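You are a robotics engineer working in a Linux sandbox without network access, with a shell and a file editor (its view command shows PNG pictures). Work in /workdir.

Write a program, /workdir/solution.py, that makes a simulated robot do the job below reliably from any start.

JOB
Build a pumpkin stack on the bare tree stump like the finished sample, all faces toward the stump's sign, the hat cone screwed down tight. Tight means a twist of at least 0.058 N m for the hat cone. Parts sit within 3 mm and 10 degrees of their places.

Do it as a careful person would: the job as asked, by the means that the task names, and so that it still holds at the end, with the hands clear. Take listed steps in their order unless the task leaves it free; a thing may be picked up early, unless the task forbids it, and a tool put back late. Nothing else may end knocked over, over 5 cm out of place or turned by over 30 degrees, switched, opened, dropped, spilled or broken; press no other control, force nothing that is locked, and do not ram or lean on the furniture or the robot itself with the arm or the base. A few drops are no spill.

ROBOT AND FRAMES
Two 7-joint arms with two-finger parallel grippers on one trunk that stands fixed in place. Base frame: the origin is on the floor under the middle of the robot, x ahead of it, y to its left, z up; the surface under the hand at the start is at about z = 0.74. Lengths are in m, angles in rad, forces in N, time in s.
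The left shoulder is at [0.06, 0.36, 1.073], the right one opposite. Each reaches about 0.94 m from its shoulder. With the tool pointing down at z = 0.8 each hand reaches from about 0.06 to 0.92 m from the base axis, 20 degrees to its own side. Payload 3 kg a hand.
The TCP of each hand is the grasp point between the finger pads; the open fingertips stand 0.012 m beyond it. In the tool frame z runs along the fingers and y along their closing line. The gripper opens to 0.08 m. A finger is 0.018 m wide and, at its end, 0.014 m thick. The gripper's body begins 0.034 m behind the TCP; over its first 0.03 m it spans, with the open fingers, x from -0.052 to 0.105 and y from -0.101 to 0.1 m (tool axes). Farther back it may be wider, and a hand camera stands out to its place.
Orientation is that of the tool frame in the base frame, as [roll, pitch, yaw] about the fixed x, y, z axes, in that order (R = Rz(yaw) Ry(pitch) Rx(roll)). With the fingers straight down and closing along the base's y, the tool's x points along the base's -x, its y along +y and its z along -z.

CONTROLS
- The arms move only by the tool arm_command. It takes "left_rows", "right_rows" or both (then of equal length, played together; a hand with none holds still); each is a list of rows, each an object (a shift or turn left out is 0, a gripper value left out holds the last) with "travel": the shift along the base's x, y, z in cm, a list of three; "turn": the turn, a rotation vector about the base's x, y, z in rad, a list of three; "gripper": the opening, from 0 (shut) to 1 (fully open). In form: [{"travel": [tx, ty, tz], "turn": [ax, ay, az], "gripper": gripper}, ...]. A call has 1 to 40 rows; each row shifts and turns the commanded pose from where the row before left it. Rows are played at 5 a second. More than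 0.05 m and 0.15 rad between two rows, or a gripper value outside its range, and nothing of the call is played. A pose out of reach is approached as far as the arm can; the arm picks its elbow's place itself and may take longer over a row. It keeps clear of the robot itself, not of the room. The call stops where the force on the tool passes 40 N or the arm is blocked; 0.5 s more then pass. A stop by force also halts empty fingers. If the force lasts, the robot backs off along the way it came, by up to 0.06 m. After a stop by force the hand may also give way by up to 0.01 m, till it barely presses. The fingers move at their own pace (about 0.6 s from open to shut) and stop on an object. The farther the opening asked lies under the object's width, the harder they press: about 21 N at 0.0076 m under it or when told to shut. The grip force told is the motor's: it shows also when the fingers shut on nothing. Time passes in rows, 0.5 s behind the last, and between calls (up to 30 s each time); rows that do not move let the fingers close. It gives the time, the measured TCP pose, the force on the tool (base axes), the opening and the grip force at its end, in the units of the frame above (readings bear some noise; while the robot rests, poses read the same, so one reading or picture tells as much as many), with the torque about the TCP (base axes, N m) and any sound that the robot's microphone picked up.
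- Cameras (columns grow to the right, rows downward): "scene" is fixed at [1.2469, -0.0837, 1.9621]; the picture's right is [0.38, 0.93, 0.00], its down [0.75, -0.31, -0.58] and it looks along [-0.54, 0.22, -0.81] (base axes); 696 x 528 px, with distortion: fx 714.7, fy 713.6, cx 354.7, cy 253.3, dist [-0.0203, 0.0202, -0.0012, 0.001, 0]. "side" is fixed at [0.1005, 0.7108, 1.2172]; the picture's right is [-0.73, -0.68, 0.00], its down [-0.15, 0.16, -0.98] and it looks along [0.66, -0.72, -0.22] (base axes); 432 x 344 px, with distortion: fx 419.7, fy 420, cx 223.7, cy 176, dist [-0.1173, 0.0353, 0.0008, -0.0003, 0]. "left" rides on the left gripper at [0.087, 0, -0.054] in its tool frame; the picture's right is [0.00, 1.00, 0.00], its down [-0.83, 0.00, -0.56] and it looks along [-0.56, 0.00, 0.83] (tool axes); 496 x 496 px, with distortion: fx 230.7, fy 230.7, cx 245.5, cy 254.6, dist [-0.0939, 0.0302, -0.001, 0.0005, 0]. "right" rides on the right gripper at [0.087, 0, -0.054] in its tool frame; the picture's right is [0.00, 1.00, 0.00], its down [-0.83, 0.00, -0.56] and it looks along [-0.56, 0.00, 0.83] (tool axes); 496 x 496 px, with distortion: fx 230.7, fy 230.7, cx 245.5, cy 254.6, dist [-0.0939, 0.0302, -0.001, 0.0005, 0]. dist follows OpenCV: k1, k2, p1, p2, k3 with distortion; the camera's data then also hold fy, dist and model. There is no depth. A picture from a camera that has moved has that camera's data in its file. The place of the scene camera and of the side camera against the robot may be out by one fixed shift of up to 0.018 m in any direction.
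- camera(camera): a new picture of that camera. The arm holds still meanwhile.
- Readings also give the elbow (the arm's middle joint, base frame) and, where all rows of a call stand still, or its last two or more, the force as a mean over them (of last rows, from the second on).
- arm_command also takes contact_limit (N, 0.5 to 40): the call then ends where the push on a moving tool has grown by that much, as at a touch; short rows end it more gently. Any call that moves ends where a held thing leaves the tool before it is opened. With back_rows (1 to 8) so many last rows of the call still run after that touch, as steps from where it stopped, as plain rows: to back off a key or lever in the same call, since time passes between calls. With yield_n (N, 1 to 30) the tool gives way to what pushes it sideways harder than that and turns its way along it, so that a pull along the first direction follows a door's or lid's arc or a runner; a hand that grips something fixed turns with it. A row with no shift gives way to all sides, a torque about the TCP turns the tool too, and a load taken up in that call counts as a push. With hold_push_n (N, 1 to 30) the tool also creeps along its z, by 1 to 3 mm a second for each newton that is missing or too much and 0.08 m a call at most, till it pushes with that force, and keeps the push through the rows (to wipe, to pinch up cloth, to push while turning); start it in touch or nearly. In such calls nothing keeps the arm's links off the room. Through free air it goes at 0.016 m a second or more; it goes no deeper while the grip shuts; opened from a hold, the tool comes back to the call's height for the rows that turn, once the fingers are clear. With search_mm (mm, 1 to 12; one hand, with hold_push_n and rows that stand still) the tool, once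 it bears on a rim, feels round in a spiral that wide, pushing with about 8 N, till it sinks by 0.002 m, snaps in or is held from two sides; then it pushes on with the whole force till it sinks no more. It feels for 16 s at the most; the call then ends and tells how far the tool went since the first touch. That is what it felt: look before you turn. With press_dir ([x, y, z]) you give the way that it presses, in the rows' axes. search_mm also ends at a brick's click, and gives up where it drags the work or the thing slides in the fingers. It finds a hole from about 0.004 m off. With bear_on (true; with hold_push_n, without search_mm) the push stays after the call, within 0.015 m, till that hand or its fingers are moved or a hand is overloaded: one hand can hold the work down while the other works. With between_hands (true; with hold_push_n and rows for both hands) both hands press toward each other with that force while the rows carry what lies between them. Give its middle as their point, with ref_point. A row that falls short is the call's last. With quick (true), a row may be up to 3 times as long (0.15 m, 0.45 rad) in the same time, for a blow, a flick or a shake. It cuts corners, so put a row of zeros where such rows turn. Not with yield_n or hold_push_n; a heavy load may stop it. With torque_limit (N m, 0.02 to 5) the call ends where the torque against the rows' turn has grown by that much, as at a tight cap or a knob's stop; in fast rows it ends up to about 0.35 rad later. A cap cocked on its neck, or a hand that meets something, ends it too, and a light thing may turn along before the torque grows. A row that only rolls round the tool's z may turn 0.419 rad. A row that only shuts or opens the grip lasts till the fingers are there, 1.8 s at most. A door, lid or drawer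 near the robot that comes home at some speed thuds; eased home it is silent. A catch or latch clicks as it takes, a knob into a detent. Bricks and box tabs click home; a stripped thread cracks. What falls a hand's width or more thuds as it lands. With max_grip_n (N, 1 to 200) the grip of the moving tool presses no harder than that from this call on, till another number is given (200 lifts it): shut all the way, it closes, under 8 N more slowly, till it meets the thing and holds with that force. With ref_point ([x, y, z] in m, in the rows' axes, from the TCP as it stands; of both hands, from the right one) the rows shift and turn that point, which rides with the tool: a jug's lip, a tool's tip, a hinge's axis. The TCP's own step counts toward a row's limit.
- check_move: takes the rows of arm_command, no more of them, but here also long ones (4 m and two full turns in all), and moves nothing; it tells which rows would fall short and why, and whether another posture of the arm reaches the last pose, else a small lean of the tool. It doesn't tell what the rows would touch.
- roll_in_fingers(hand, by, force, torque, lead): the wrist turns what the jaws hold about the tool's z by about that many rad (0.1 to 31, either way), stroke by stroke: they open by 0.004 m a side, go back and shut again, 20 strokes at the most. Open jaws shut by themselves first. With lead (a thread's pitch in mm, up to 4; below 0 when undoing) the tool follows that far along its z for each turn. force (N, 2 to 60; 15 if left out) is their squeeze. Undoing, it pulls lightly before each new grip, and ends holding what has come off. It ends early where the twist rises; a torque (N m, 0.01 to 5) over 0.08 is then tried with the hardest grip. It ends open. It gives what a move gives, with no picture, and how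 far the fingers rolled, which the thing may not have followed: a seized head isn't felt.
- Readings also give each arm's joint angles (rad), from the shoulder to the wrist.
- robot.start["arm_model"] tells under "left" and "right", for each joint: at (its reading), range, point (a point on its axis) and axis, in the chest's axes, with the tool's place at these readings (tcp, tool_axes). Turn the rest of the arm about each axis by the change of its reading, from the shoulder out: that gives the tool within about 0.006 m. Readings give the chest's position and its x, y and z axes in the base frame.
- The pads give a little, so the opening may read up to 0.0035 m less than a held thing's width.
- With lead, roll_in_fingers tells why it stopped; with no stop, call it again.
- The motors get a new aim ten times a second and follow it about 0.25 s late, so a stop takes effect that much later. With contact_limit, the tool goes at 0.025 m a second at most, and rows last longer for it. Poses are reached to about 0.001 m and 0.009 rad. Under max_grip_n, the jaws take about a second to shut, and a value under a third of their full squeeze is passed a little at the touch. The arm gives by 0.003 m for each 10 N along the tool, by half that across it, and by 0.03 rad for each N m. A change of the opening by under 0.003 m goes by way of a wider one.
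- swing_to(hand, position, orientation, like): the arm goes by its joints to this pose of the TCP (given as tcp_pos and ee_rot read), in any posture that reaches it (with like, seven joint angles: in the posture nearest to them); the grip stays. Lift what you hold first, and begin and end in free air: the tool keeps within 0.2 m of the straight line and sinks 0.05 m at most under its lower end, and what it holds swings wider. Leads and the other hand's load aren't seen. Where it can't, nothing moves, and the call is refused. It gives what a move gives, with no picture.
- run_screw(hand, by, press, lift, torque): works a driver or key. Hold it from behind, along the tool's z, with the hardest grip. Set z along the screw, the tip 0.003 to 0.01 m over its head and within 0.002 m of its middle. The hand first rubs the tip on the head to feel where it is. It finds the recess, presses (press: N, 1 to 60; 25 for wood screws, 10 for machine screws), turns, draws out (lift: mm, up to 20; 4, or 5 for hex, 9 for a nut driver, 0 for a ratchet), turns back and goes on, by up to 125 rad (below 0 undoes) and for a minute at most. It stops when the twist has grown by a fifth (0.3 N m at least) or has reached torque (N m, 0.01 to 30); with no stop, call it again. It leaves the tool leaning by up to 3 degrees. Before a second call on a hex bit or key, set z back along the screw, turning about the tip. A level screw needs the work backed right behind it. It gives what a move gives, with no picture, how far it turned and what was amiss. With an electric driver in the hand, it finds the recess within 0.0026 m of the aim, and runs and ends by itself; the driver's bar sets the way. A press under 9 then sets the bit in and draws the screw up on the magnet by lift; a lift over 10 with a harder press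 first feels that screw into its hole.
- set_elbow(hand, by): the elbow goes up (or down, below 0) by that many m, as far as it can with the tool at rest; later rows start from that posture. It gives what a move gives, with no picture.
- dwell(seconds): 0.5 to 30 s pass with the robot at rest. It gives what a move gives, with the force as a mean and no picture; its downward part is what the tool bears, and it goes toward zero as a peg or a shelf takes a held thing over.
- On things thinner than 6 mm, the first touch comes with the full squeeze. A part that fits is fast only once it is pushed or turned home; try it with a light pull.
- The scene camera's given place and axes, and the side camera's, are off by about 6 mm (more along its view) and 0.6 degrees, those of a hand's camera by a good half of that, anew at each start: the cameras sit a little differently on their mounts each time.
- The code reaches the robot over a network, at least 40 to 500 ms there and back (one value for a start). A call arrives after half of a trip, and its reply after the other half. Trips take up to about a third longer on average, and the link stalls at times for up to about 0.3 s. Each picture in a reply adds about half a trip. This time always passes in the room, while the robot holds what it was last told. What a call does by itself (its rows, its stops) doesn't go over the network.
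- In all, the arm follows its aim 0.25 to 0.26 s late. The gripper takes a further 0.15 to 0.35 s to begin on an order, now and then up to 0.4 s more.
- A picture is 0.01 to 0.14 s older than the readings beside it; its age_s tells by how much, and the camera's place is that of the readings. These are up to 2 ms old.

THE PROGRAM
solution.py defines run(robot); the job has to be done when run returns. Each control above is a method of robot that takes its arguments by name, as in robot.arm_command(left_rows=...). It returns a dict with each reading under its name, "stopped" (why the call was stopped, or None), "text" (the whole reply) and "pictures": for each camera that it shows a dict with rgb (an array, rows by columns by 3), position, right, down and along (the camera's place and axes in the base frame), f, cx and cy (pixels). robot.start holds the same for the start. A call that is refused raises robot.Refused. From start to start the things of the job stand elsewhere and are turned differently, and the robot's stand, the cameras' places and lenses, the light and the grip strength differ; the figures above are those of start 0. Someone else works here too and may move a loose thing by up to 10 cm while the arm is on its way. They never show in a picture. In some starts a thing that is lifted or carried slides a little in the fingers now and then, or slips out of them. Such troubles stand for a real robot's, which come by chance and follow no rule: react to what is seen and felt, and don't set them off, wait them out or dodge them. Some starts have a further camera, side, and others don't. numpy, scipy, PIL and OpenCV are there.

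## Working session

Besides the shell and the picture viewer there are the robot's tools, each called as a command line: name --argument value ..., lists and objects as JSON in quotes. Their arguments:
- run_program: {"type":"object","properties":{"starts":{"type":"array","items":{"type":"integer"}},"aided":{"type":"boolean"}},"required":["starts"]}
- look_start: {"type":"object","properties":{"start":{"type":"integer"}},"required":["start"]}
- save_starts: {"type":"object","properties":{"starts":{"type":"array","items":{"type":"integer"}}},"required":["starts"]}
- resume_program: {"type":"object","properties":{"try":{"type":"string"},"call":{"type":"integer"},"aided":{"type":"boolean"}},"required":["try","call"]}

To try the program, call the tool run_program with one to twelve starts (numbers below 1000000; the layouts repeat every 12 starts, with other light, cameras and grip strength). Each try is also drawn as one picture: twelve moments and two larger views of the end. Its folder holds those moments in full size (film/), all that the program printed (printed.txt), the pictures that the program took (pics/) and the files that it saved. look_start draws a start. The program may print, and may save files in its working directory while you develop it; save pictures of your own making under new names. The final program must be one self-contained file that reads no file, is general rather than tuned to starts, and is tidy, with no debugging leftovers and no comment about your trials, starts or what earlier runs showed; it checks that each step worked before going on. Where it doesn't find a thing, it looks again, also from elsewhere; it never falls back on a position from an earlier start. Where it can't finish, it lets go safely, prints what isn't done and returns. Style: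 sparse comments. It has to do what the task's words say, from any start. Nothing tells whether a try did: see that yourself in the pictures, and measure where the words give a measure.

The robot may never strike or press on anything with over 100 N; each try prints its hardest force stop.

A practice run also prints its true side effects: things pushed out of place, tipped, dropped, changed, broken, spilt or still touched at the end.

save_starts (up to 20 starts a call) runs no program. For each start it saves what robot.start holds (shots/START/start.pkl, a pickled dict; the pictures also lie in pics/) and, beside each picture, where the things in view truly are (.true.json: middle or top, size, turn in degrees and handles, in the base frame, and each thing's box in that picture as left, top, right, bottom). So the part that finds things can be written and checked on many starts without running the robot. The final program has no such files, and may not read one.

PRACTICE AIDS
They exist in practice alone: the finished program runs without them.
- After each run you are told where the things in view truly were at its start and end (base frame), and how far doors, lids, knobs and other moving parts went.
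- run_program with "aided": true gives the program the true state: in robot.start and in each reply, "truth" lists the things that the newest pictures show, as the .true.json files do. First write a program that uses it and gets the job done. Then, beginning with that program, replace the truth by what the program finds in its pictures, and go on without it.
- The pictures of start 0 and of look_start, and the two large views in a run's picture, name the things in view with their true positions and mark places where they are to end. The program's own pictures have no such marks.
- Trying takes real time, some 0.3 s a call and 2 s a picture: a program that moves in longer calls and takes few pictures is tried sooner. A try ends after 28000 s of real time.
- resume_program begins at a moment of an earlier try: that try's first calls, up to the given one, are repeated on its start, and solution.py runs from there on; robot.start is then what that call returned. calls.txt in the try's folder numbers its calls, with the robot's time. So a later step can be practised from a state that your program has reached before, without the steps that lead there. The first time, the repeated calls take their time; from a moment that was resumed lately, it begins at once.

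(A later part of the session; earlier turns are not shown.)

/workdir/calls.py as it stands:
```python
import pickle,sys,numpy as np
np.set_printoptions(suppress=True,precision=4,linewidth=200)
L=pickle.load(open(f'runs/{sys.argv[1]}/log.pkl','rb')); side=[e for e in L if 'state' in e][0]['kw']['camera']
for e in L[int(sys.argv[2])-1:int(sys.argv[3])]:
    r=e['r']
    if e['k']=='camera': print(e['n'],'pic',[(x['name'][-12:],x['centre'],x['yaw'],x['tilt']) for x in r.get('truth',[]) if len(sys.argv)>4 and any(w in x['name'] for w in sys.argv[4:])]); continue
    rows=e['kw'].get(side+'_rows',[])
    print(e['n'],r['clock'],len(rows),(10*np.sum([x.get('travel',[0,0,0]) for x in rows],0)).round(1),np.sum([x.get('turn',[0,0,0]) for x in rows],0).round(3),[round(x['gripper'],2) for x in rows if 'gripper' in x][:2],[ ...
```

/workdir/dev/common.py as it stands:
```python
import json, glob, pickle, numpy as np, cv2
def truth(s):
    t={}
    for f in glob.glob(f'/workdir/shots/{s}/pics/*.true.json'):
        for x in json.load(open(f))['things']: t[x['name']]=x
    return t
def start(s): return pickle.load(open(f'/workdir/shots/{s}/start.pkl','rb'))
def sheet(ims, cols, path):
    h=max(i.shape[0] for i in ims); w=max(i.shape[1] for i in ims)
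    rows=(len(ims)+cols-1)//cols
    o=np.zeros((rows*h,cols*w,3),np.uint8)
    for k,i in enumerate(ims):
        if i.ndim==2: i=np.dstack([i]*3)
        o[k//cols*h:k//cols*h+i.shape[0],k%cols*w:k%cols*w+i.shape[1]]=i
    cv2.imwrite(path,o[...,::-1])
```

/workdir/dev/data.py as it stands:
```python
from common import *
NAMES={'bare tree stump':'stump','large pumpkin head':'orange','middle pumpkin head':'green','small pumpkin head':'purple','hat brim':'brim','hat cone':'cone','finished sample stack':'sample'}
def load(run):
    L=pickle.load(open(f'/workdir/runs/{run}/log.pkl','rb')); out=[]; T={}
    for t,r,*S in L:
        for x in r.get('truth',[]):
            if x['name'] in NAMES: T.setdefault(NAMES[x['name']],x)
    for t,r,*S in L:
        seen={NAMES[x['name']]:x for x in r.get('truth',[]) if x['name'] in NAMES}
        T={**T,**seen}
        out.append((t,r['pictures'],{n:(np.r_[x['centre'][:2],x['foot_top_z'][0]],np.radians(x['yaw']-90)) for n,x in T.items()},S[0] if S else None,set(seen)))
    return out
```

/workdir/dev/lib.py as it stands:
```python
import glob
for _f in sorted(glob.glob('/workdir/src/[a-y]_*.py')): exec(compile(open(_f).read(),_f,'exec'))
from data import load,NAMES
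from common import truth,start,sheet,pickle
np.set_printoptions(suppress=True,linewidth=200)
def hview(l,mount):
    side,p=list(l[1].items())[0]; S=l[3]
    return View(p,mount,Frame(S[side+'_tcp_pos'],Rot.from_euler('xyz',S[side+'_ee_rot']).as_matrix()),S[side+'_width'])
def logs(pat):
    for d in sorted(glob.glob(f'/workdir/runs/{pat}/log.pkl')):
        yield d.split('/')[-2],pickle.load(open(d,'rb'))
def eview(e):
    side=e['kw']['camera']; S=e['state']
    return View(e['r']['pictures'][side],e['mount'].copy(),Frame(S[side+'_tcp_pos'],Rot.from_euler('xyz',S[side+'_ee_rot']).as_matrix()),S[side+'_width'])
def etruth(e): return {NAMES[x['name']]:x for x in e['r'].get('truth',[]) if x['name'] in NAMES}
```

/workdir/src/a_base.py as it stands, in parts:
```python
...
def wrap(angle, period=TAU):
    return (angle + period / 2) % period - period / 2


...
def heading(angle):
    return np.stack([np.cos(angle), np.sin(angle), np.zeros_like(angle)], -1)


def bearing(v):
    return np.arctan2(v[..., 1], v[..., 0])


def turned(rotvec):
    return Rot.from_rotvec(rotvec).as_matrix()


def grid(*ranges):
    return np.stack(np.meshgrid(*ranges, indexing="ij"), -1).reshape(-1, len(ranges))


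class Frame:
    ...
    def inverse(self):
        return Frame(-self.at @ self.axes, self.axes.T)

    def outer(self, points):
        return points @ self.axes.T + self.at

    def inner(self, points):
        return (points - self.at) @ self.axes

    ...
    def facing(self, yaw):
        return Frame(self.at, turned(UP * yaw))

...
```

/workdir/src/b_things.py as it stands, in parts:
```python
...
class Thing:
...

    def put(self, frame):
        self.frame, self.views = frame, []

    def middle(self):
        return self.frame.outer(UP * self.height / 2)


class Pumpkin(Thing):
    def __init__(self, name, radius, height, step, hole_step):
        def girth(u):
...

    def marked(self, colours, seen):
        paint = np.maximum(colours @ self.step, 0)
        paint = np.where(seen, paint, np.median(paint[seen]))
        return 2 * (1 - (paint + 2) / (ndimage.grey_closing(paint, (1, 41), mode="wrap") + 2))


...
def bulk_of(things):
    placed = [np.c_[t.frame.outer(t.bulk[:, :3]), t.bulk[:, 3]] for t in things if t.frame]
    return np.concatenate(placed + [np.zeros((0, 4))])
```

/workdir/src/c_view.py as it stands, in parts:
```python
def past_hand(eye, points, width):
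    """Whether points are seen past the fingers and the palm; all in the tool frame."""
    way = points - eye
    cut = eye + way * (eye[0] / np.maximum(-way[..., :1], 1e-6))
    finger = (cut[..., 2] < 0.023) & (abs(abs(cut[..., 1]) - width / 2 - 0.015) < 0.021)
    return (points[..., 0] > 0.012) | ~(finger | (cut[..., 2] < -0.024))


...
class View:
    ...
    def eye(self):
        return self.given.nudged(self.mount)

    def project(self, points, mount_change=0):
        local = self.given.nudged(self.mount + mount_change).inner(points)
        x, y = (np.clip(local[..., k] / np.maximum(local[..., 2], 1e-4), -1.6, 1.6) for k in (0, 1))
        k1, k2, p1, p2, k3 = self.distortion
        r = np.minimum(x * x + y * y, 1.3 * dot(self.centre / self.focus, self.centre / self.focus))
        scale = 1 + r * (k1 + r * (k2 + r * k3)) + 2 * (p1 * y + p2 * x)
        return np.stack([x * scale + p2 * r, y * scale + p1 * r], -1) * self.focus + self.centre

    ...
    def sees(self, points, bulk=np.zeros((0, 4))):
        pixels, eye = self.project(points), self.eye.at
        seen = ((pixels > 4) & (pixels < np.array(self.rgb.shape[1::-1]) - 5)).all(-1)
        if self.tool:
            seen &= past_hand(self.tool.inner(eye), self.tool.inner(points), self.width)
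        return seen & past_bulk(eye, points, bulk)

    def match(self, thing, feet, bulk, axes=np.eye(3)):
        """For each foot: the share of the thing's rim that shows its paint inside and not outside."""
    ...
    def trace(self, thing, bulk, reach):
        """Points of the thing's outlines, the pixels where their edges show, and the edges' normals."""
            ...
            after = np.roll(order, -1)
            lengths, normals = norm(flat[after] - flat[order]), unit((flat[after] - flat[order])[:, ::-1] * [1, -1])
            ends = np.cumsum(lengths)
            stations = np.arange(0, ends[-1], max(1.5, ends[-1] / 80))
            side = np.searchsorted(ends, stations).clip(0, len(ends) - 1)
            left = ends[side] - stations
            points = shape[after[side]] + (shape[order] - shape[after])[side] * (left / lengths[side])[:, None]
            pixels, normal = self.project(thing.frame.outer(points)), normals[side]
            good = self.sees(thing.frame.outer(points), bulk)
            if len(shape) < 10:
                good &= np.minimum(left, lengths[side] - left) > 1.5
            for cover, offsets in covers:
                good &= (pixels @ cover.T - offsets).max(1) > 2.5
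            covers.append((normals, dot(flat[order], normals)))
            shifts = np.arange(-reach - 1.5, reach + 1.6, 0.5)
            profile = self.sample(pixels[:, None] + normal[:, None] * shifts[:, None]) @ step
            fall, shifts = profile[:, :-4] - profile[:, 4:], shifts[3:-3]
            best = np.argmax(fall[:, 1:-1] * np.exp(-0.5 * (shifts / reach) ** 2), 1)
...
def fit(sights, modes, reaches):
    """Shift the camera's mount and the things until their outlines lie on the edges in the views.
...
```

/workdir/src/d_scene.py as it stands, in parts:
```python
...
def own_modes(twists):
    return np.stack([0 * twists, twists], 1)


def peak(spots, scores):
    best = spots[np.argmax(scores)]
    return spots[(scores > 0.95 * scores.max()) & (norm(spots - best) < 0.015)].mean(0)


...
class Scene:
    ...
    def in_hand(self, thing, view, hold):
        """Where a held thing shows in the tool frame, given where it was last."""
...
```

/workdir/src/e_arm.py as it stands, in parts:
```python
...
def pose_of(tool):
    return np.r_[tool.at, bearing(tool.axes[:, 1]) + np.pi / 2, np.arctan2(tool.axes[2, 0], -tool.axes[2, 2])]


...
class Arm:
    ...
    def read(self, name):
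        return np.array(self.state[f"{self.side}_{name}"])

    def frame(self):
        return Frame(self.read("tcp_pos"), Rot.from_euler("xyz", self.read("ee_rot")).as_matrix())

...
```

```bash
cd /workdir; python calls.py 008_start2 150 156 cone | cut -c1-200
cat > solution.py <<'EOF'
import numpy as np
def run(robot):
    side='right'
    S={'travel':[0,0,0]}
    def cmd(rows,**k): return robot.arm_command(**{side+'_rows':rows},**k)
    def go(rows,n=5,**k):
        r=cmd(rows,**k)
        m=[r[side+'_moment'][2]]+[cmd([S])[side+'_moment'][2] for _ in range(n)]
        print(round(np.degrees(r[side+'_ee_rot'][2]),1),r[side+'_force'][2],round(np.mean(m),3),(r['stopped'] or '')[30:60],r.get('sound',''),end=' | ')
        return r
    def tr():
        t=robot.camera(camera='scene')['truth']; print([(x['name'][-5:],x['yaw']) for x in t if 'cone' in x['name'] or 'stump' in x['name']])
    tr()
    print([robot.dwell(seconds=4)[side+'_moment'][2] for _ in range(6)])
    go([S]*8,hold_push_n=14,press_dir=[0,0,-1],bear_on=True)
    for k in range(14): go([{'turn':[0,0,-0.06]}]+[S]*2)
    tr()
    for k in range(8): go([{'turn':[0,0,0.02]}]+[S]*2)
    tr()
    for k in range(10): go([{'turn':[0,0,0.08]}]+[S]*2)
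    tr()
EOF
```

```text
150 372.5 39 [-0.6  1.   6.8] [-0.004  0.     5.229] [] [] [0.4809, -0.3673, 1.0481] [-3.133, 0.005, 0.257] 0.0518 [0.5, -0.1, 1.1] -0.03 
151 373.4 2 [ 0.5 -1.  -0.8] [-0.007 -0.006  0.004] [] ['contac'] [0.4809, -0.3676, 1.0474] [-3.142, 0.0, 0.258] 0.0518 [-0.1, -0.4, 0.4] 0.04 
152 374.4 2 [ 0.5 -0.8 -0.3] [-0.    -0.     0.003] [] ['contac'] [0.4818, -0.3688, 1.0463] [-3.142, 0.0, 0.258] 0.0518 [-0.6, -0.3, 0.5] 0.02 
153 376.0 3 [0 0 0] [0 0 0] [0.0] [] [0.4817, -0.3687, 1.0465] [-3.142, 0.0, 0.258] 0.0278 [0.1, 0.4, 0.7] -0.03 
154 383.2 39 [0. 0. 0.] [-0.    -0.    -5.236] [] ['hold_p', 'press_', 'torque'] [0.4829, -0.369, 1.0459] [3.14, 0.002, 2.18] 0.0278 [-0.2, -0.1, -0.8] 0.0 stopped in row 33 (right 
155 pic [('hat cone', [0.482, -0.369, 1.052], 173.0, 0)]
156 384.9 3 [0 0 0] [0 0 0] [0.65] [] [0.4829, -0.3689, 1.0459] [3.14, 0.002, 2.18] 0.0516 [0.1, -0.5, 0.3] 0.01 
```

resume_program --try "008_start2" --call 154 --aided true

```text
start 2: the program ran to its end; ended at 580 s after 208 calls; force stops 0; side effects: stack cone is still touched; picture: runs/010_start2/film.png
truly, at the start (base frame, m): bare tree stump middle [0.481, -0.368, 0.959], turned -122.0 degrees; large pumpkin head middle [0.592, -0.214, 0.9], turned 106.0 degrees; middle pumpkin head middle [0.464, -0.477, 0.897], turned -179.0 degrees; small pumpkin head middle [0.659, -0.393, 0.894], turned 174.0 degrees; hat brim middle [0.467, -0.215, 0.887], turned 146.0 degrees; hat cone middle [0.552, -0.475, 0.905], turned -179.0 degrees; notebook middle [0.585, 0.1, 0.886], turned 90.0 degrees; finished sample stack middle [0.705, -0.275, 0.979], turned -90.0 degrees
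truly, at the end (base frame, m): bare tree stump middle [0.484, -0.369, 0.959], turned -119.0 degrees; large pumpkin head middle [0.484, -0.368, 0.93], turned -120.0 degrees; middle pumpkin head middle [0.484, -0.369, 0.967], turned -119.0 degrees; small pumpkin head middle [0.484, -0.368, 0.998], turned -119.0 degrees; hat brim middle [0.484, -0.368, 1.02], turned 151.0 degrees; hat cone middle [0.484, -0.369, 1.052], turned -169.0 degrees; finished sample stack middle [0.705, -0.275, 0.979], turned -90.0 degrees; top white drawer tower drawer middle [0.577, -0.35, 0.729], slid to 0.0 (shut 0.0, open 0.304)
truly, parts that move: top white drawer tower drawer slides from 0 (shut) to 304 (open) mm: 0 at the start, 0 to 0 on the way, 0 at the end
[('stump', -119.0), (' cone', 173.0)]
[0.01, -0.01, -0.03, -0.01, 0.0, 0.0]
124.9 13.0 0.005   | 121.4 14.0 0.033   | 118.2 15.1 0.05   | 114.6 14.9 0.048   | 111.5 12.5 0.087   | 108.3 15.2 0.09   | 104.6 14.4 0.132   | 101.2 12.8 0.133   | 98.0 13.2 0.158   | 94.7 13.5 0.172   | 91.3 13.1 0.202   | 87.8 12.5 0.173   | 84.5 15.1 0.157   | 80.5 13.5 0.115   | 77.1 12.6 0.093   | [('stump', -121.0), (' cone', 138.0)]
77.3 12.7 -0.135   | 78.3 10.3 -0.135   | 79.3 11.8 -0.185   | 80.6 13.0 -0.152   | 81.6 12.3 -0.138   | 83.1 11.8 -0.142   | 84.2 12.6 -0.09   | 85.1 14.6 -0.123   | [('stump', -120.0), (' cone', 144.0)]
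89.9 11.8 -0.12   | 94.5 12.4 -0.083   | 99.5 12.5 -0.057   | 103.7 12.8 -0.037   | 108.3 12.2 -0.028   | 113.2 12.0 -0.03   | 117.9 12.1 -0.03   | 122.3 12.3 -0.027   | 126.9 11.5 -0.01   | 131.4 12.5 -0.007   | [('stump', -119.0), (' cone', -169.0)]
```

```bash
cd /workdir/dev; cat > t6.py <<'EOF'
from lib import *
import sys
for name,L in logs(sys.argv[1]):
    sc=Scene(); P={t.name:t for t in sc.loose}; out=[]
    for e in L:
        if e.get('held') and e['held'][0]!='stump':
            t=P[e['held'][0]]; v=eview(e); hold=Frame(*e['hold']); x=etruth(e).get(t.name)
            h=sc.in_hand(t,v,hold); c=UP*t.height/2
            d=(h.outer(c)-hold.outer(c))*1e3; r=np.degrees(Rot.from_matrix(h.axes@hold.axes.T).as_rotvec())
            s=f"{name[9:]} {e['n']:3} {t.name:6} d {d.round(1)} r {r.round(1)} n {len(sc.miss)} {np.median(abs(sc.miss)):.2f}"
            if x: s+=f" true {((v.tool.inner(np.array(x['centre']))-hold.outer(c))*1e3).round(1)} {np.degrees(wrap((v.tool@hold).yaw-np.radians(x['yaw']-90),TAU/len(t.twins))):.0f} {x['tilt']}"
            print(s)
EOF
python t6.py '008_start[0234]'
```

```text
0  41 orange d [ 1.4 -0.4 -0.5] r [-0.8  1.5  0.8] n 98 0.42 true [ 0.  -0.5  1.3] 1 0
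0  43 orange d [ 1.8 -0.5 -1. ] r [-0.8 -0.   0.9] n 105 0.31 true [-0.6  0.4  1.3] 1 0
0  60 green  d [-4.3 -0.3  2.2] r [ 0.  -0.6 -0.4] n 79 0.38 true [ 1.4 -0.2  0.9] -2 1
0  62 green  d [ 5.1  0.  -0.9] r [-0.   0.5 -4.2] n 49 0.53 true [ 1.3 -0.4  6.6] 5 0
0  81 purple d [-1.4 -0.6  1.3] r [ 0.   0.9 -0.8] n 66 0.33 true [ 0.9 -0.3  0.4] -0 0
0  83 purple d [ 1.2 -0.4  0.2] r [ 0.   1.  -0.9] n 63 0.23 true [ 0.2 -0.3  1.3] 0 0
0 102 brim   d [-0.6 -0.8  1. ] r [-0.   0.6  0.2] n 110 0.14 true [-0.4 -0.   0.9] -0 0
0 104 brim   d [-0.5 -0.7  1.1] r [-0.   0.8 -0.7] n 111 0.20 true [-0.1 -0.4  1.2] 0 0
0 118 cone   d [-0.7  0.2  0.7] r [ 0.   0.2 -0.8] n 33 0.07 true [0.3 0.2 0.9] -2 0
0 120 cone   d [-0.4  0.   0.3] r [-0.  -0.8 -0.8] n 32 0.16 true [ 0.8 -0.1  0.6] -2 0
2  23 orange d [-5.1  0.1  2.2] r [ 0.  -0.3 -0.3] n 71 0.18 true [-0.5  0.2  0.4] -1 0
2  26 orange d [-5.3  0.1  2.4] r [ 0.  -0.2 -0.4] n 56 0.15 true [-0.1 -0.1  0.7] -1 0
2  45 green  d [-2.2  0.4  1.7] r [-0.   1.8 -0.3] n 67 0.47 true [-0.2  0.2  0.4] -1 0
2  47 green  d [ 2.4 -0.  -0.4] r [-0.   1.7 -1. ] n 70 0.17 true [-0.1 -0.4  0.6] -1 0
2  64 purple d [-3.4  0.5  2.7] r [-0.   2.1 -0.8] n 70 0.35 true [ 0.6 -0.3 -0.1] -0 0
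2  66 purple d [-2.6  0.1  1.7] r [-0.   0.8 -0.4] n 72 0.40 true [ 0.1  0.1 -0. ] 0 0
2  84 brim   d [-0.7 -0.2  1. ] r [ 0.   0.2 -0.1] n 103 0.14 true [-0.1 -0.3  0.4] 0 0
2  86 brim   d [-1.   0.1  1.3] r [0.  2.  1.2] n 105 0.24 true [-0.3 -0.4 -0.1] 0 0
2 101 cone   d [ 0.3  0.  -0.5] r [ 0.  -0.2 -0.1] n 29 0.07 true [-0.1  0.2  0.4] -1 0
2 103 cone   d [ 0.9 -0.  -0.9] r [-0.1 -0.9  1. ] n 27 0.20 true [-0.7  0.3 -0.3] -1 0
3  42 orange d [-5.6  0.5  2.6] r [-0.   0.4 -0.9] n 73 0.32 true [-0.7  0.5  0.5] -1 0
3  44 orange d [-5.6  0.5  2.1] r [ 0.  -0.3 -0.9] n 60 0.17 true [-0.7 -0.3 -0.2] -1 0
3  61 green  d [0.3 0.1 0.1] r [-0.   0.9  0.7] n 66 0.24 true [-0.7  0.2  0.5] 0 0
3  63 green  d [ 1.3  0.2 -0.4] r [0.  1.8 0.6] n 74 0.19 true [-0.  -0.1  0.9] 0 0
3  81 purple d [-4.8  0.1  2.8] r [-0.   0.7 -1.8] n 62 0.46 true [-0.1  0.1 -0. ] 0 0
3  83 purple d [-4.2  0.7  1.7] r [-0.  -0.7 -1. ] n 59 0.24 true [-0.3  0.6  0.4] -0 0
3 101 brim   d [-0.7 -0.1  1. ] r [-0.   0.3 -0.1] n 105 0.26 true [-0.3 -0.3  0.5] -1 0
3 103 brim   d [-0.4  0.2  0.5] r [ 0.  -0.5 -1.2] n 106 0.21 true [0.  0.  0.1] -1 0
3 117 cone   d [ 0.9  0.1 -0.6] r [-0.  -1.1 -0. ] n 29 0.13 true [0.  0.4 0.5] -11 0
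3 119 cone   d [ 0.6  0.2 -0.7] r [ 0.  -0.8 -0.2] n 29 0.09 true [-0.2  0.   0.3] -11 0
4  20 orange d [-4.4  0.   1.8] r [-0.  -0.  -1.8] n 79 0.31 true [ 0.2 -0.1  0.5] -1 0
4  22 orange d [-4.1  0.1  1.3] r [ 0.  -0.9 -1.6] n 59 0.20 true [0.8 0.1 0.7] -1 0
4  41 green  d [-5.  -0.2  2.3] r [ 0.  -0.4 -1.2] n 76 0.21 true [-1.   0.   0.5] -0 0
4  44 green  d [-6.4 -0.1  1.7] r [ 0.  -1.5 -1.4] n 50 0.12 true [-0.5  0.1  0.7] -0 0
4  59 purple d [-11.4  -0.1   5.1] r [-0.2 -1.9 -1.5] n 59 0.19 true [ 0.5  0.2 -0.1] 1 1
4  61 purple d [-12.4   0.1   5.5] r [-0.1 -1.4 -0.9] n 68 0.26 true [-0.1 -0.4 -0. ] 0 1
4  76 brim   d [-0.4  1.   0.5] r [ 0.   0.6 -0.6] n 99 0.22 true [-1.1  0.1  0.5] 0 0
4  78 brim   d [-1.3  1.1  0.8] r [ 0.  -0.6 -0.3] n 86 0.25 true [-1.  -0.3  0.8] 0 0
4  92 cone   d [ 1.2 -0.1 -0.9] r [ 0.  -0.6  0.2] n 28 0.10 true [-0.  -0.2  0.5] -7 0
4  94 cone   d [ 0.9  0.  -1. ] r [ 0.  -0.6  0.1] n 28 0.08 true [0.4 0.2 0.1] -7 0
```

```bash
cd /workdir/dev; cat > v3.py <<'EOF'
from lib import *
import sys
ims=[]
want=[tuple(a.split(':')) for a in sys.argv[2:]]
for name,L in logs(sys.argv[1]):
    sc=Scene(); P={t.name:t for t in sc.loose}
    for e in L:
        if e.get('held') and (name.split('start')[1],str(e['n'])) in want:
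            t=P[e['held'][0]]; v=eview(e); hold=Frame(*e['hold'])
            im=cv2.resize(v.rgb.astype(np.uint8)[240:440,146:346],None,fx=2.5,fy=2.5,interpolation=cv2.INTER_CUBIC)
            def dots(px,c):
                for p in px: cv2.circle(im,(int((p[0]-146+.5)*2.5),int((p[1]-240+.5)*2.5)),1,c,-1)
            t.frame=v.tool@hold
            pts,px,n=v.trace(t,bulk_of([]),7); dots(v.project(t.frame.outer(pts)),(255,255,255)); dots(px,(0,255,255))
            ims.append(im)
sheet(ims,3,'o.png')
EOF
python v3.py '008_start[0234]' 0:60 0:62 2:23 2:26 4:59 4:61
```

```text
(no output)
```

View /workdir/dev/o.png

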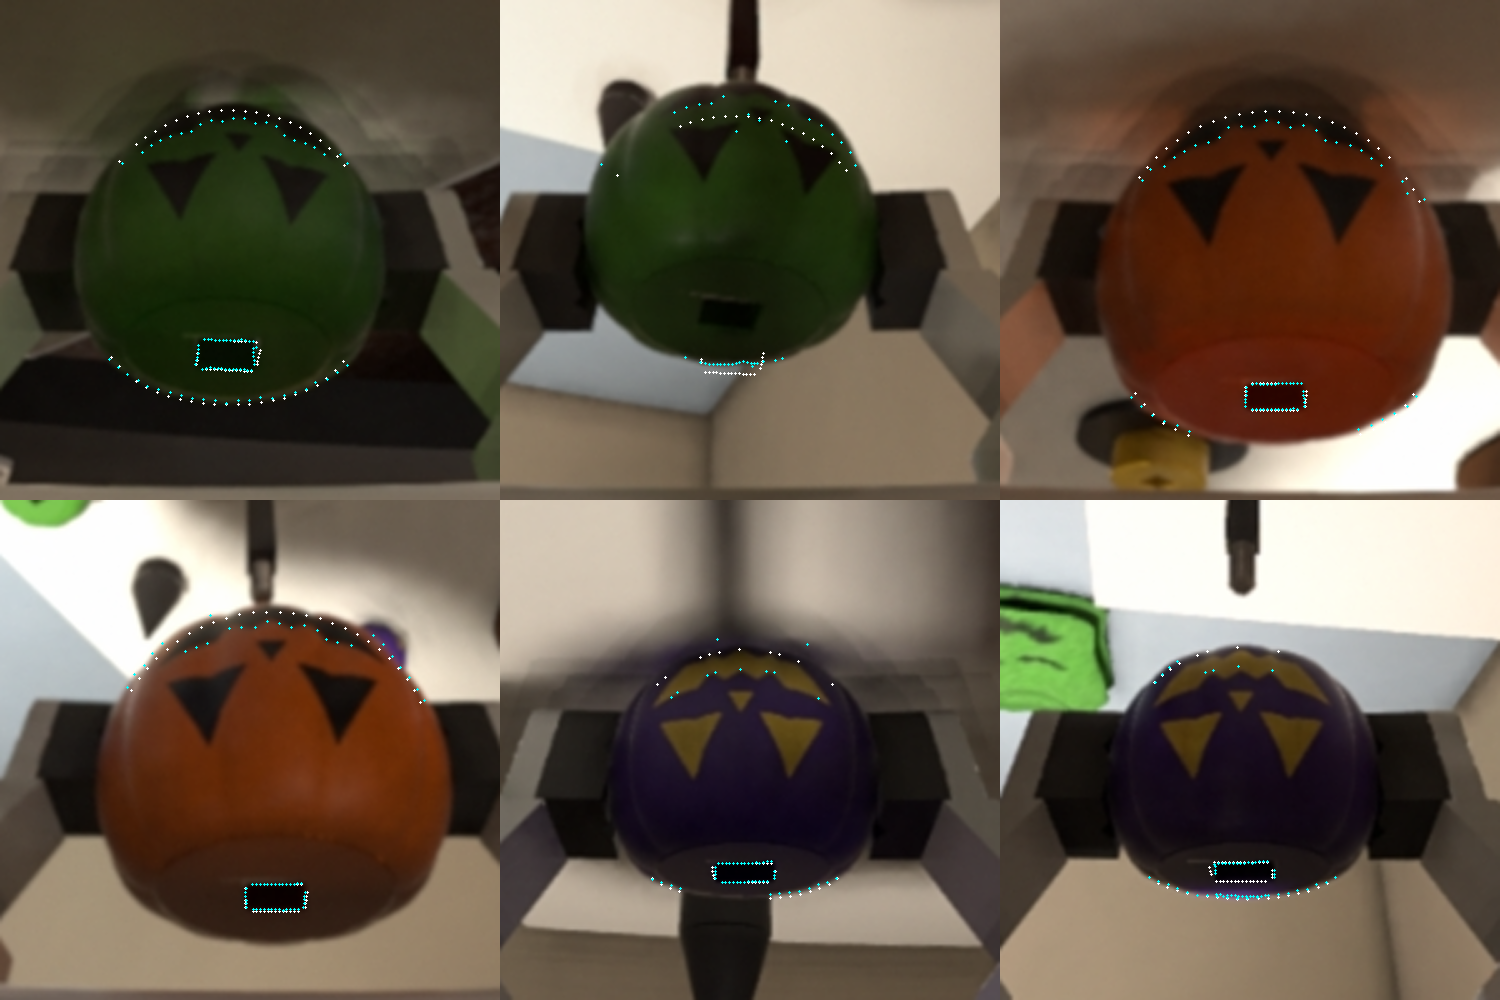

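```bash
cd /workdir; cp -r src src_008; python - <<'EOF'
import re
def sub(f,a,b):
    s=open(f).read(); assert s.count(a)==1,(f,a,s.count(a)); open(f,'w').write(s.replace(a,b))
sub('src/b_things.py','''    def put(self, frame):
        self.frame, self.views = frame, []

''','')
sub('src/b_things.py','''        return self.frame.outer(UP * self.height / 2)
''','''        return self.frame.outer(UP * self.height / 2)

    def plain(self, points):
        return True
''')
sub('src/b_things.py','''    def marked(self, colours, seen):
        paint =''','''    def plain(self, points):
        return (abs(bearing(points)) > 0.72) | (points[:, 2] > 0.8 * self.height)

    def marked(self, colours, seen):
        paint =''')
sub('src/c_view.py','''            good = self.sees(thing.frame.outer(points), bulk)
''','''            good = self.sees(thing.frame.outer(points), bulk) & thing.plain(points)
''')
EOF
cat > dev/ed.py <<'EOF'
def sub(f,a,b):
    f='/workdir/src/'+f+'.py'; s=open(f).read(); assert s.count(a)==1,(f,a,s.count(a)); open(f,'w').write(s.replace(a,b))
EOF
cd dev; cat > t6.py <<'EOF'
from lib import *
import lib,sys,time
def past_hand(eye, points, width):
    way = points - eye
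    cut = eye + way * (eye[0] / np.maximum(-way[..., :1], 1e-6))
    finger = (cut[..., 2] < 0.016) & (abs(cut[..., 1]) > width / 2 - M)
    return (points[..., 0] > 0.012) | ~(finger | (cut[..., 2] < -0.024))
lib.past_hand=past_hand
def in_hand(self, thing, view, hold):
    thing.frame = view.tool @ hold
    feet = thing.frame.at + grid(np.arange(-0.009,0.01,0.001),[0],np.arange(-0.009,0.01,0.001)) @ view.tool.axes.T
    thing.frame.at = peak(feet, view.match(thing, feet, bulk_of([]), thing.frame.axes))
    tool = hold.inverse()
    x, y, z = tool.axes.T
    slides = [np.r_[0.002 * x, 0, 0, 0], np.r_[0.002 * z, 0, 0, 0], np.r_[0.0005 * y, 0, 0, 0]]
    keep=thing.outlines; thing.outlines=[o for o in keep if len(o[0])>8]
    fit([(thing, [view], bulk_of([]))], own_modes(np.array(slides)), (8, 4))
    thing.outlines=keep
    turns = [0.03 * np.r_[np.cross(tool.at, y), y], np.r_[0, 0, 0, 0.1 * UP]]
    self.miss = fit([(thing, [view], bulk_of([]))], own_modes(np.array(slides + turns)), (4, 2.5, 2))
    return view.tool.inverse() @ thing.frame
D=[(name,e) for name,L in logs('008_*') for e in L if e.get('held') and e['held'][0]!='stump' and e['held'][0] in etruth(e)]
for M in (0.005,0.001,-0.002):
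  rng=np.random.default_rng(0); R={}
  for name,e in D:
    sc=Scene(); t={t.name:t for t in sc.loose}[e['held'][0]]; v=eview(e); hold=Frame(*e['hold']); x=etruth(e).get(t.name)
    if x['centre'][2]<0.95: continue
    for k in range(3):
        g=Frame(rng.uniform(-1,1,3)*[.005,0,.005]*(k>0),turned(rng.uniform(-1,1,3)*[0,.08,.1]*(k>0)))@hold
        h=in_hand(sc,t,v,g); c=UP*t.height/2; f=v.tool@h
        R.setdefault(t.name,[]).append(np.r_[(h.outer(c)-v.tool.inner(np.array(x['centre'])))*1e3,np.degrees(wrap(f.yaw-np.radians(x['yaw']-90),TAU/len(t.twins))),np.degrees(f.axes[:,2]@heading(pose_of(v.tool)[3]))])
  print(M)
  for k,r in R.items(): r=np.array(r); print(f'{k:6}',len(r),r.mean(0).round(1),r.std(0).round(1),abs(r).max(0).round(1))
EOF
python t6.py
```

```text
0.005
orange 30 [-1.3  0.1  3.3 -0.  -0.6] [3.8 0.8 5.5 2.4 2.3] [ 9.   1.5 15.   6.9  6. ]
green  30 [-0.7  0.1  1.4 -0.3 -0.8] [4.5 0.6 5.4 2.2 1.7] [ 9.7  1.4 14.8  5.4  4.1]
purple 30 [-1.  -0.1  0.7  1.6 -0.9] [4.9 0.6 3.3 2.7 1.4] [11.2  1.5 10.7 11.7  4.7]
brim   27 [-0.3  0.1 -0.3  0.2 -0.1] [0.5 0.7 1.2 1.  1.3] [2.2 1.5 2.5 2.2 4.2]
cone   27 [ 1.8  0.1 -1.  -4.8  0.6] [3.6 0.5 1.1 6.2 1.7] [17.2  0.9  3.2 14.8  4.4]
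0.001
orange 30 [ 1.5  0.3 -0.5 -0.1 -0.7] [2.3 0.6 3.7 1.9 1.4] [ 7.2  1.2 13.5  5.6  5.2]
green  30 [ 1.3  0.2 -1.  -0.4 -0.8] [1.4 0.5 1.9 2.8 1.3] [2.7 1.2 4.1 9.2 3.2]
purple 30 [ 0.2  0.1 -0.4  1.4 -0.9] [4.5 0.5 2.6 2.4 1.3] [10.9  1.2  6.  10.7  4.6]
brim   27 [-0.3  0.1 -0.4  0.2 -0.1] [0.5 0.7 1.1 1.  1.3] [2.1 1.5 2.5 2.2 4.3]
cone   27 [ 1.5  0.1 -1.4 -4.9  0.7] [1.9 0.6 1.  6.3 1.6] [ 8.5  1.   3.5 14.6  4.1]
-0.002
orange 30 [ 2.5  0.3 -1.6  0.  -0.8] [0.5 0.6 1.3 1.  0.6] [3.2 1.1 3.9 2.4 1.8]
green  30 [ 2.4  0.2 -1.8 -0.3 -1.1] [0.8 0.5 1.4 1.6 0.9] [3.6 1.1 3.9 5.1 3. ]
purple 30 [ 2.9  0.2 -1.7  1.6 -1.1] [2.6 0.4 1.8 2.  1.1] [10.9  0.9  4.9  7.5  3.1]
brim   27 [-0.2  0.1 -0.4  0.2 -0.2] [0.5 0.7 1.1 1.  1.3] [2.1 1.5 2.4 2.1 4.3]
cone   27 [ 1.7  0.1 -1.5 -5.   0.7] [1.9 0.6 1.1 6.2 1.6] [ 8.5  1.   3.6 15.   4.2]
```

```bash
cd /workdir/dev; cat > t6.py <<'EOF'
from lib import *
import lib,sys,time
def past_hand(eye, points, width):
    way = points - eye
    cut = eye + way * (eye[0] / np.maximum(-way[..., :1], 1e-6))
    finger = (cut[..., 2] < 0.016) & (abs(cut[..., 1]) > width / 2 +0.003)
    return (points[..., 0] > 0.012) | ~(finger | (cut[..., 2] < -0.024))
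lib.past_hand=past_hand
def in_hand(self, thing, view, hold):
    thing.frame = view.tool @ hold
    tool = hold.inverse()
    x, y, z = tool.axes.T
    slides = [np.r_[P * x, 0, 0, 0], np.r_[P * z, 0, 0, 0], np.r_[0.0005 * y, 0, 0, 0]]
    keep=thing.outlines; thing.outlines=[o for o in keep if len(o[0])>8]
    fit([(thing, [view], bulk_of([]))], own_modes(np.array(slides)), RE)
    thing.outlines=keep
    turns = [0.03 * np.r_[np.cross(tool.at, y), y], np.r_[0, 0, 0, 0.1 * UP]]
    self.miss = fit([(thing, [view], bulk_of([]))], own_modes(np.array(slides + turns)), (4, 2.5, 2))
    return view.tool.inverse() @ thing.frame
D=[(name,e) for name,L in logs('008_*') for e in L if e.get('held') and e['held'][0]!='stump' and e['held'][0] in etruth(e)]
for P,RE,dark in ((0.002,(16,10,6),0),(0.0003,(16,10,6),0),(0.0003,(16,10,6),0.1),(0.0003,(20,14,10,6),0.05)):
  rng=np.random.default_rng(0); R={}
  for name,e in D:
    sc=Scene(); t={t.name:t for t in sc.loose}[e['held'][0]]; v=eview(e); hold=Frame(*e['hold']); x=etruth(e).get(t.name)
    if isinstance(t,Pumpkin): t.outlines[0]=(t.outlines[0][0],np.array(t.outlines[0][1])-dark)
    ref=x['centre'][2]<0.95
    for k in range(1 if ref else 3):
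        g=Frame(rng.uniform(-1,1,3)*[.005,0,.005]*(k>0),turned(rng.uniform(-1,1,3)*[0,.08,.1]*(k>0)))@hold
        h=in_hand(sc,t,v,g); c=UP*t.height/2; f=v.tool@h
        R.setdefault(t.name+' ref'*ref,[]).append(np.r_[(h.outer(c)-v.tool.inner(np.array(x['centre'])))*1e3,np.degrees(wrap(f.yaw-np.radians(x['yaw']-90),TAU/len(t.twins))),np.degrees(f.axes[:,2]@heading(pose_of(v.tool)[3]))])
  print(P,RE,dark)
  for k,r in R.items(): r=np.array(r); print(f'{k:10}',len(r),r.mean(0).round(1),r.std(0).round(1),abs(r).max(0).round(1))
EOF
python t6.py
```

```text
0.002 (16, 10, 6) 0
orange ref 15 [  2.7   0.   -1.6 -24.3  -1.3] [ 0.8  0.4  1.1 40.   1. ] [ 4.2  0.8  4.2 91.   2.5]
orange     30 [ 2.7  0.2 -1.7 -0.4 -0.9] [0.5 0.6 1.3 1.2 0.7] [3.4 1.3 4.1 3.  2.1]
green ref  10 [ 2.7  0.2 -1.4 -0.5 -1.8] [2.7 0.3 1.7 1.2 0.7] [7.3 0.9 5.6 2.6 2.8]
green      30 [ 2.   0.3 -1.5 -0.4 -1. ] [2.1 0.6 2.4 2.3 1. ] [5.2 1.7 9.1 8.3 3. ]
purple ref 10 [ 2.3  0.1 -0.9  2.  -1.6] [1.4 0.4 1.5 3.1 0.8] [ 3.8  0.8  3.7 10.8  3. ]
purple     30 [ 3.4  0.2 -1.6  1.2 -1.5] [0.6 0.4 1.7 2.  0.8] [4.3 0.9 4.6 6.2 4.5]
brim ref   11 [-15.3  -2.6 -16.6  -2.   -0.4] [48.3  7.6 51.6  6.7  0.5] [168.   26.6 179.7  23.1   1.3]
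brim       27 [-0.3  0.1 -0.3  0.4 -0.1] [0.5 0.7 1.1 1.1 1.3] [2.5 1.5 2.4 2.6 3.8]
cone ref   9 [ 0.4 -0.1 -1.  -4.   0.4] [0.7 0.4 1.1 6.2 0.4] [ 1.6  0.8  2.9 14.5  0.9]
cone       27 [ 1.3  0.1 -1.4 -2.4  0.3] [1.8 0.6 1.3 6.4 2. ] [ 6.5  1.1  4.1 14.8  4.2]
0.0003 (16, 10, 6) 0
orange ref 15 [  1.   -0.   -0.8 -24.3  -1.2] [ 0.5  0.5  1.  39.7  0.5] [ 1.9  1.   3.  90.6  2.3]
orange     30 [ 0.9  0.2 -1.5 -0.3 -1.1] [2.1 1.  1.9 2.4 1.5] [4.5 3.1 6.9 8.3 4.8]
green ref  10 [ 0.5  0.2 -0.5 -0.7 -1.2] [0.7 0.3 1.2 0.9 0.5] [1.4 0.8 3.1 2.7 2.5]
green      30 [ 0.7  0.2 -0.9 -1.  -0.6] [1.7 0.9 2.3 3.7 1.9] [ 4.3  2.   6.2 11.8  5.5]
purple ref 10 [ 0.3  0.1  0.   2.  -1.1] [0.6 0.4 1.3 2.6 0.8] [1.5 0.8 2.5 8.9 3. ]
purple     30 [ 0.9  0.2 -0.7  1.5 -1.3] [2.2 0.7 1.7 2.5 2. ] [5.1 1.8 4.5 7.9 8.2]
brim ref   11 [-14.7  -2.7 -16.8  -1.9  -0.5] [46.5  7.9 52.1  6.7  0.4] [161.7  27.6 181.5  23.1   1.4]
brim       27 [ 0.3  0.1 -0.8  0.5 -0.4] [1.4 0.7 1.3 1.5 2.1] [3.7 1.5 4.3 4.5 6.5]
cone ref   9 [ 0.1 -0.1 -0.8 -4.4  0.4] [0.5 0.4 1.  6.3 0.5] [ 1.   0.8  2.8 14.5  1.1]
cone       27 [-0.5  0.1 -0.4 -2.2 -0.2] [2.1 0.7 2.1 6.9 2.3] [ 4.5  1.2  5.  14.9  5.4]
0.0003 (16, 10, 6) 0.1
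orange ref 15 [  1.1  -0.   -0.8 -24.3  -1.5] [ 0.5  0.5  1.  40.5  0.3] [ 1.9  1.   3.  91.8  2.2]
orange     30 [ 0.9  0.  -1.1 -0.3 -1.1] [1.8 0.9 1.5 2.2 1.4] [4.  2.1 4.9 7.5 3.5]
green ref  10 [ 0.9  0.2 -0.6 -0.4 -2. ] [0.6 0.3 1.2 0.8 0.8] [1.8 0.9 3.1 1.6 3.5]
green      30 [ 0.9  0.1 -1.  -1.  -1.1] [1.4 0.6 1.8 2.2 1.5] [4.3 1.5 5.4 8.3 4.7]
purple ref 10 [ 0.8  0.2 -0.3  1.6 -1.3] [0.7 0.3 1.4 2.7 0.4] [2.1 0.8 2.9 8.8 2.2]
purple     30 [ 1.   0.2 -1.   1.7 -1.2] [2.2 0.6 1.8 2.2 1.3] [4.5 2.1 5.2 7.  3.5]
brim ref   11 [-14.7  -2.7 -16.8  -1.9  -0.5] [46.5  7.9 52.1  6.7  0.4] [161.7  27.6 181.5  23.1   1.4]
brim       27 [ 0.3  0.1 -0.8  0.5 -0.4] [1.4 0.7 1.3 1.5 2.1] [3.7 1.5 4.3 4.5 6.5]
cone ref   9 [ 0.1 -0.1 -0.8 -4.4  0.4] [0.5 0.4 1.  6.3 0.5] [ 1.   0.8  2.8 14.5  1.1]
cone       27 [-0.5  0.1 -0.4 -2.2 -0.2] [2.1 0.7 2.1 6.9 2.3] [ 4.5  1.2  5.  14.9  5.4]
0.0003 (20, 14, 10, 6) 0.05
orange ref 15 [  1.1  -0.   -0.8 -24.2  -1.5] [ 0.5  0.5  1.  40.1  0.3] [ 2.   1.   3.  91.2  2.2]
orange     30 [ 0.9  0.  -1.2 -0.3 -1.2] [2.  0.9 1.7 2.1 1.1] [4.1 1.7 6.8 8.  3.9]
green ref  10 [ 0.8  0.2 -0.6 -0.3 -1.8] [0.6 0.3 1.3 0.5 0.6] [1.5 0.8 3.1 1.2 3. ]
green      30 [ 0.9  0.1 -1.  -0.8 -1.2] [1.4 0.7 1.8 2.1 1.4] [4.4 1.6 5.3 8.2 4.6]
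purple ref 10 [ 0.6  0.1 -0.2  1.8 -1.2] [0.6 0.4 1.4 2.6 0.4] [1.9 0.8 2.8 8.6 2.3]
purple     30 [ 0.9  0.2 -0.9  1.7 -1.2] [2.2 0.7 1.8 2.2 1.2] [4.5 1.8 4.9 6.8 3.4]
brim ref   11 [-14.7  -2.7 -16.8  -1.9  -0.4] [46.5  7.9 52.1  7.1  0.5] [161.7  27.5 181.7  24.2   1.4]
brim       27 [ 0.3  0.1 -0.8  0.6 -0.4] [1.4 0.7 1.3 1.5 2.1] [3.7 1.5 4.3 4.3 6.5]
cone ref   9 [ 0.1 -0.1 -0.8 -4.   0.4] [0.5 0.4 1.  6.9 0.5] [ 1.   0.8  2.8 14.4  1.1]
cone       27 [-0.4  0.1 -0.4 -2.3 -0.2] [2.1 0.7 2.1 7.  2.3] [ 4.5  1.2  5.  14.9  5.4]
```

```bash
cd /workdir/dev; python - <<'EOF'
from ed import *
sub('c_view','''    finger = (cut[..., 2] < 0.023) & (abs(abs(cut[..., 1]) - width / 2 - 0.015) < 0.021)
''','''    finger = (cut[..., 2] < 0.023) & (abs(abs(cut[..., 1]) - width / 2 - 0.0195) < 0.0165)
''')
EOF
cat > t7.py <<'EOF'
from lib import *
import copy
R={}; M={}
for name,L in logs('008_start*'):
    if name in('008_start8',): continue
    E=[e for e in L if 'state' in e]; mount=E[-1]['mount'].copy(); S={}
    for e in E:
        v=eview(e); v.mount=mount; T=etruth(e); sc=Scene(); ths=[]
        for t in sc.loose+[sc.sample]:
            x=T.get(t.name)
            if x and x['tilt']<2:
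                t.frame=Frame(np.array(x['centre'])-UP*{'stump':.079,'sample':.099,'purple':.014}.get(t.name,t.height/2)).facing(np.radians(x['yaw']-90)); ths.append(t)
        for t in ths:
            held=t.name in e['held']
            if abs(t.frame.at[2]-.88)<.0011 and not held or held and t.frame.at[2]>1:
                key=(t.name,held,*T[t.name]['centre'],len(e['built']) if t.name=='stump' else 0)
                S.setdefault(key,[t,[],bulk_of([o for o in ths if o is not t])])[1].append(v)
    sights=list(S.values()); n=len(sights)
    modes=np.zeros((6+2*n,1+n,6)); modes[:6,0]=np.diag([.004]*3+[.008]*3)
    for k in range(n): modes[6+2*k:8+2*k,1+k]=ALONG_TABLE*.03
    fit([(t,v[-8:],b) for t,v,b in sights],modes,(3,2))
    M[name]=mount.copy(); print(name,(mount*1e3).round(1),((E[-1]['mount']-mount)*1e3).round(1),round(E[-1]['level'],4))
    for key,(t,vs,b) in S.items():
        if isinstance(t,Pumpkin):
            t.outlines=t.outlines[:1]
            for v in vs:
                p,px,nr=v.trace(t,b,4); w=t.frame.outer(p); d=v.eye.inner(w)[:,2]
                R.setdefault(key[:2],[]).append(np.c_[p[:,2]/t.height*2-1,dot(px-v.project(w),nr)*d/230*1e3,d])
pickle.dump(M,open('mounts008.pkl','wb'))
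for k in sorted(R):
    r=np.concatenate(R[k]); r=r[r[:,2]<0.25]
    print(k,' '.join(f'{u:.1f}:{np.median(r[m,1]):.2f}({m.sum()})' for u in np.arange(-1,1.1,.2) for m in [abs(r[:,0]-u)<.1] if m.sum()>10))
EOF
time python t7.py
```

```text
008_start0 [ 3.7  2.5  0.7 -2.2 -0.8  7.8] [-0.4  0.7 -0.   1.   1.2 -0.7] 0.8809
008_start1 [ 2.4  3.5 -0.5 -4.5 -6.6 -2. ] [ 0.4  1.1 -1.8  1.2 -0.4 -2.5] 0.8816
008_start10 [-1.2 -0.3 -5.7 -2.4  2.3 -2.5] [ 0.4  0.4 -0.5  0.4 -1.2 -0.1] 0.8803
008_start11 [ 0.7  2.5 -3.8 -7.6 -3.6  3.2] [ 0.4 -0.   0.2 -0.2 -0.9  1.1] 0.88
008_start2 [-3.4  0.4 -1.1  1.2 -4.3 -1.2] [ 0.4 -0.2 -0.6 -1.1 -2.   1.7] 0.8804
008_start3 [-3.2 -0.3 -1.1 -4.4  7.6 -0.4] [-0.2  0.3 -0.1 -0.3  1.3  0. ] 0.8805
008_start4 [ 1.2  0.6  6.7 -4.6 -1.7 -1.1] [ 0.3 -0.  -0.4 -0.9 -0.5 -0.5] 0.8805
008_start5 [-2.1 -1.7 -1.7 -7.4  2.8  0.3] [ 0.3  1.1 -1.3  1.6 -0.9  2.3] 0.8815
008_start6 [-0.6 -1.5  2.  -4.2  3.  -2.7] [ 0.2 -0.7  1.8 -0.3  0.2  0.5] 0.8784
008_start7 [-3.4 -2.5  0.9 -7.2  6.4 -4.9] [-0.2 -0.2  0.6 -0.8  0.6  0.4] 0.8797
008_start9 [ 2.9  0.2  2.9 -0.2 15.1  5.5] [ 0.1  1.7 -2.7  1.4 -0.2  1.2] 0.8826
('green', False) -1.0:-0.65(115) -0.8:-1.08(165) -0.6:-0.36(230) -0.4:-0.05(284) -0.2:0.34(200) -0.0:0.62(124) 0.2:0.63(177) 0.4:0.54(203) 0.6:0.53(257) 0.8:0.51(392) 1.0:0.06(457)
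('green', True) -1.0:0.41(16) -0.8:0.62(62) -0.6:0.71(45) -0.4:0.86(39) -0.2:1.03(38) -0.0:0.94(25) 0.2:0.89(40) 0.4:0.65(32) 0.6:0.55(28) 0.8:0.63(30) 1.0:-0.05(72)
('orange', False) -1.0:-0.68(77) -0.8:-0.31(165) -0.6:-0.22(113) -0.4:0.23(167) -0.2:0.66(132) -0.0:0.77(91) 0.2:0.64(151) 0.4:0.39(177) 0.6:0.52(183) 0.8:0.46(275) 1.0:-0.06(519)
('orange', True) -0.8:1.12(21) -0.6:0.56(41) -0.4:0.66(50) -0.2:1.07(32) -0.0:1.24(39) 0.2:0.92(67) 0.4:0.84(48) 0.6:0.70(59) 0.8:0.72(35) 1.0:-0.13(37)
('purple', False) -1.0:-0.10(267) -0.8:-0.00(266) -0.6:0.12(420) -0.4:0.32(359) -0.2:0.57(301) -0.0:0.54(232) 0.2:0.53(276) 0.4:0.45(380) 0.6:0.41(337) 0.8:0.45(632) 1.0:-0.05(565)
('purple', True) -1.0:0.66(19) -0.8:0.88(47) -0.6:0.74(35) -0.4:0.87(40) -0.2:0.86(32) -0.0:0.66(35) 0.2:0.30(33) 0.4:0.50(28) 0.6:0.32(26) 0.8:0.30(46) 1.0:-0.44(154)
real	0m10.406s
user	0m12.681s
sys	0m0.351s
```

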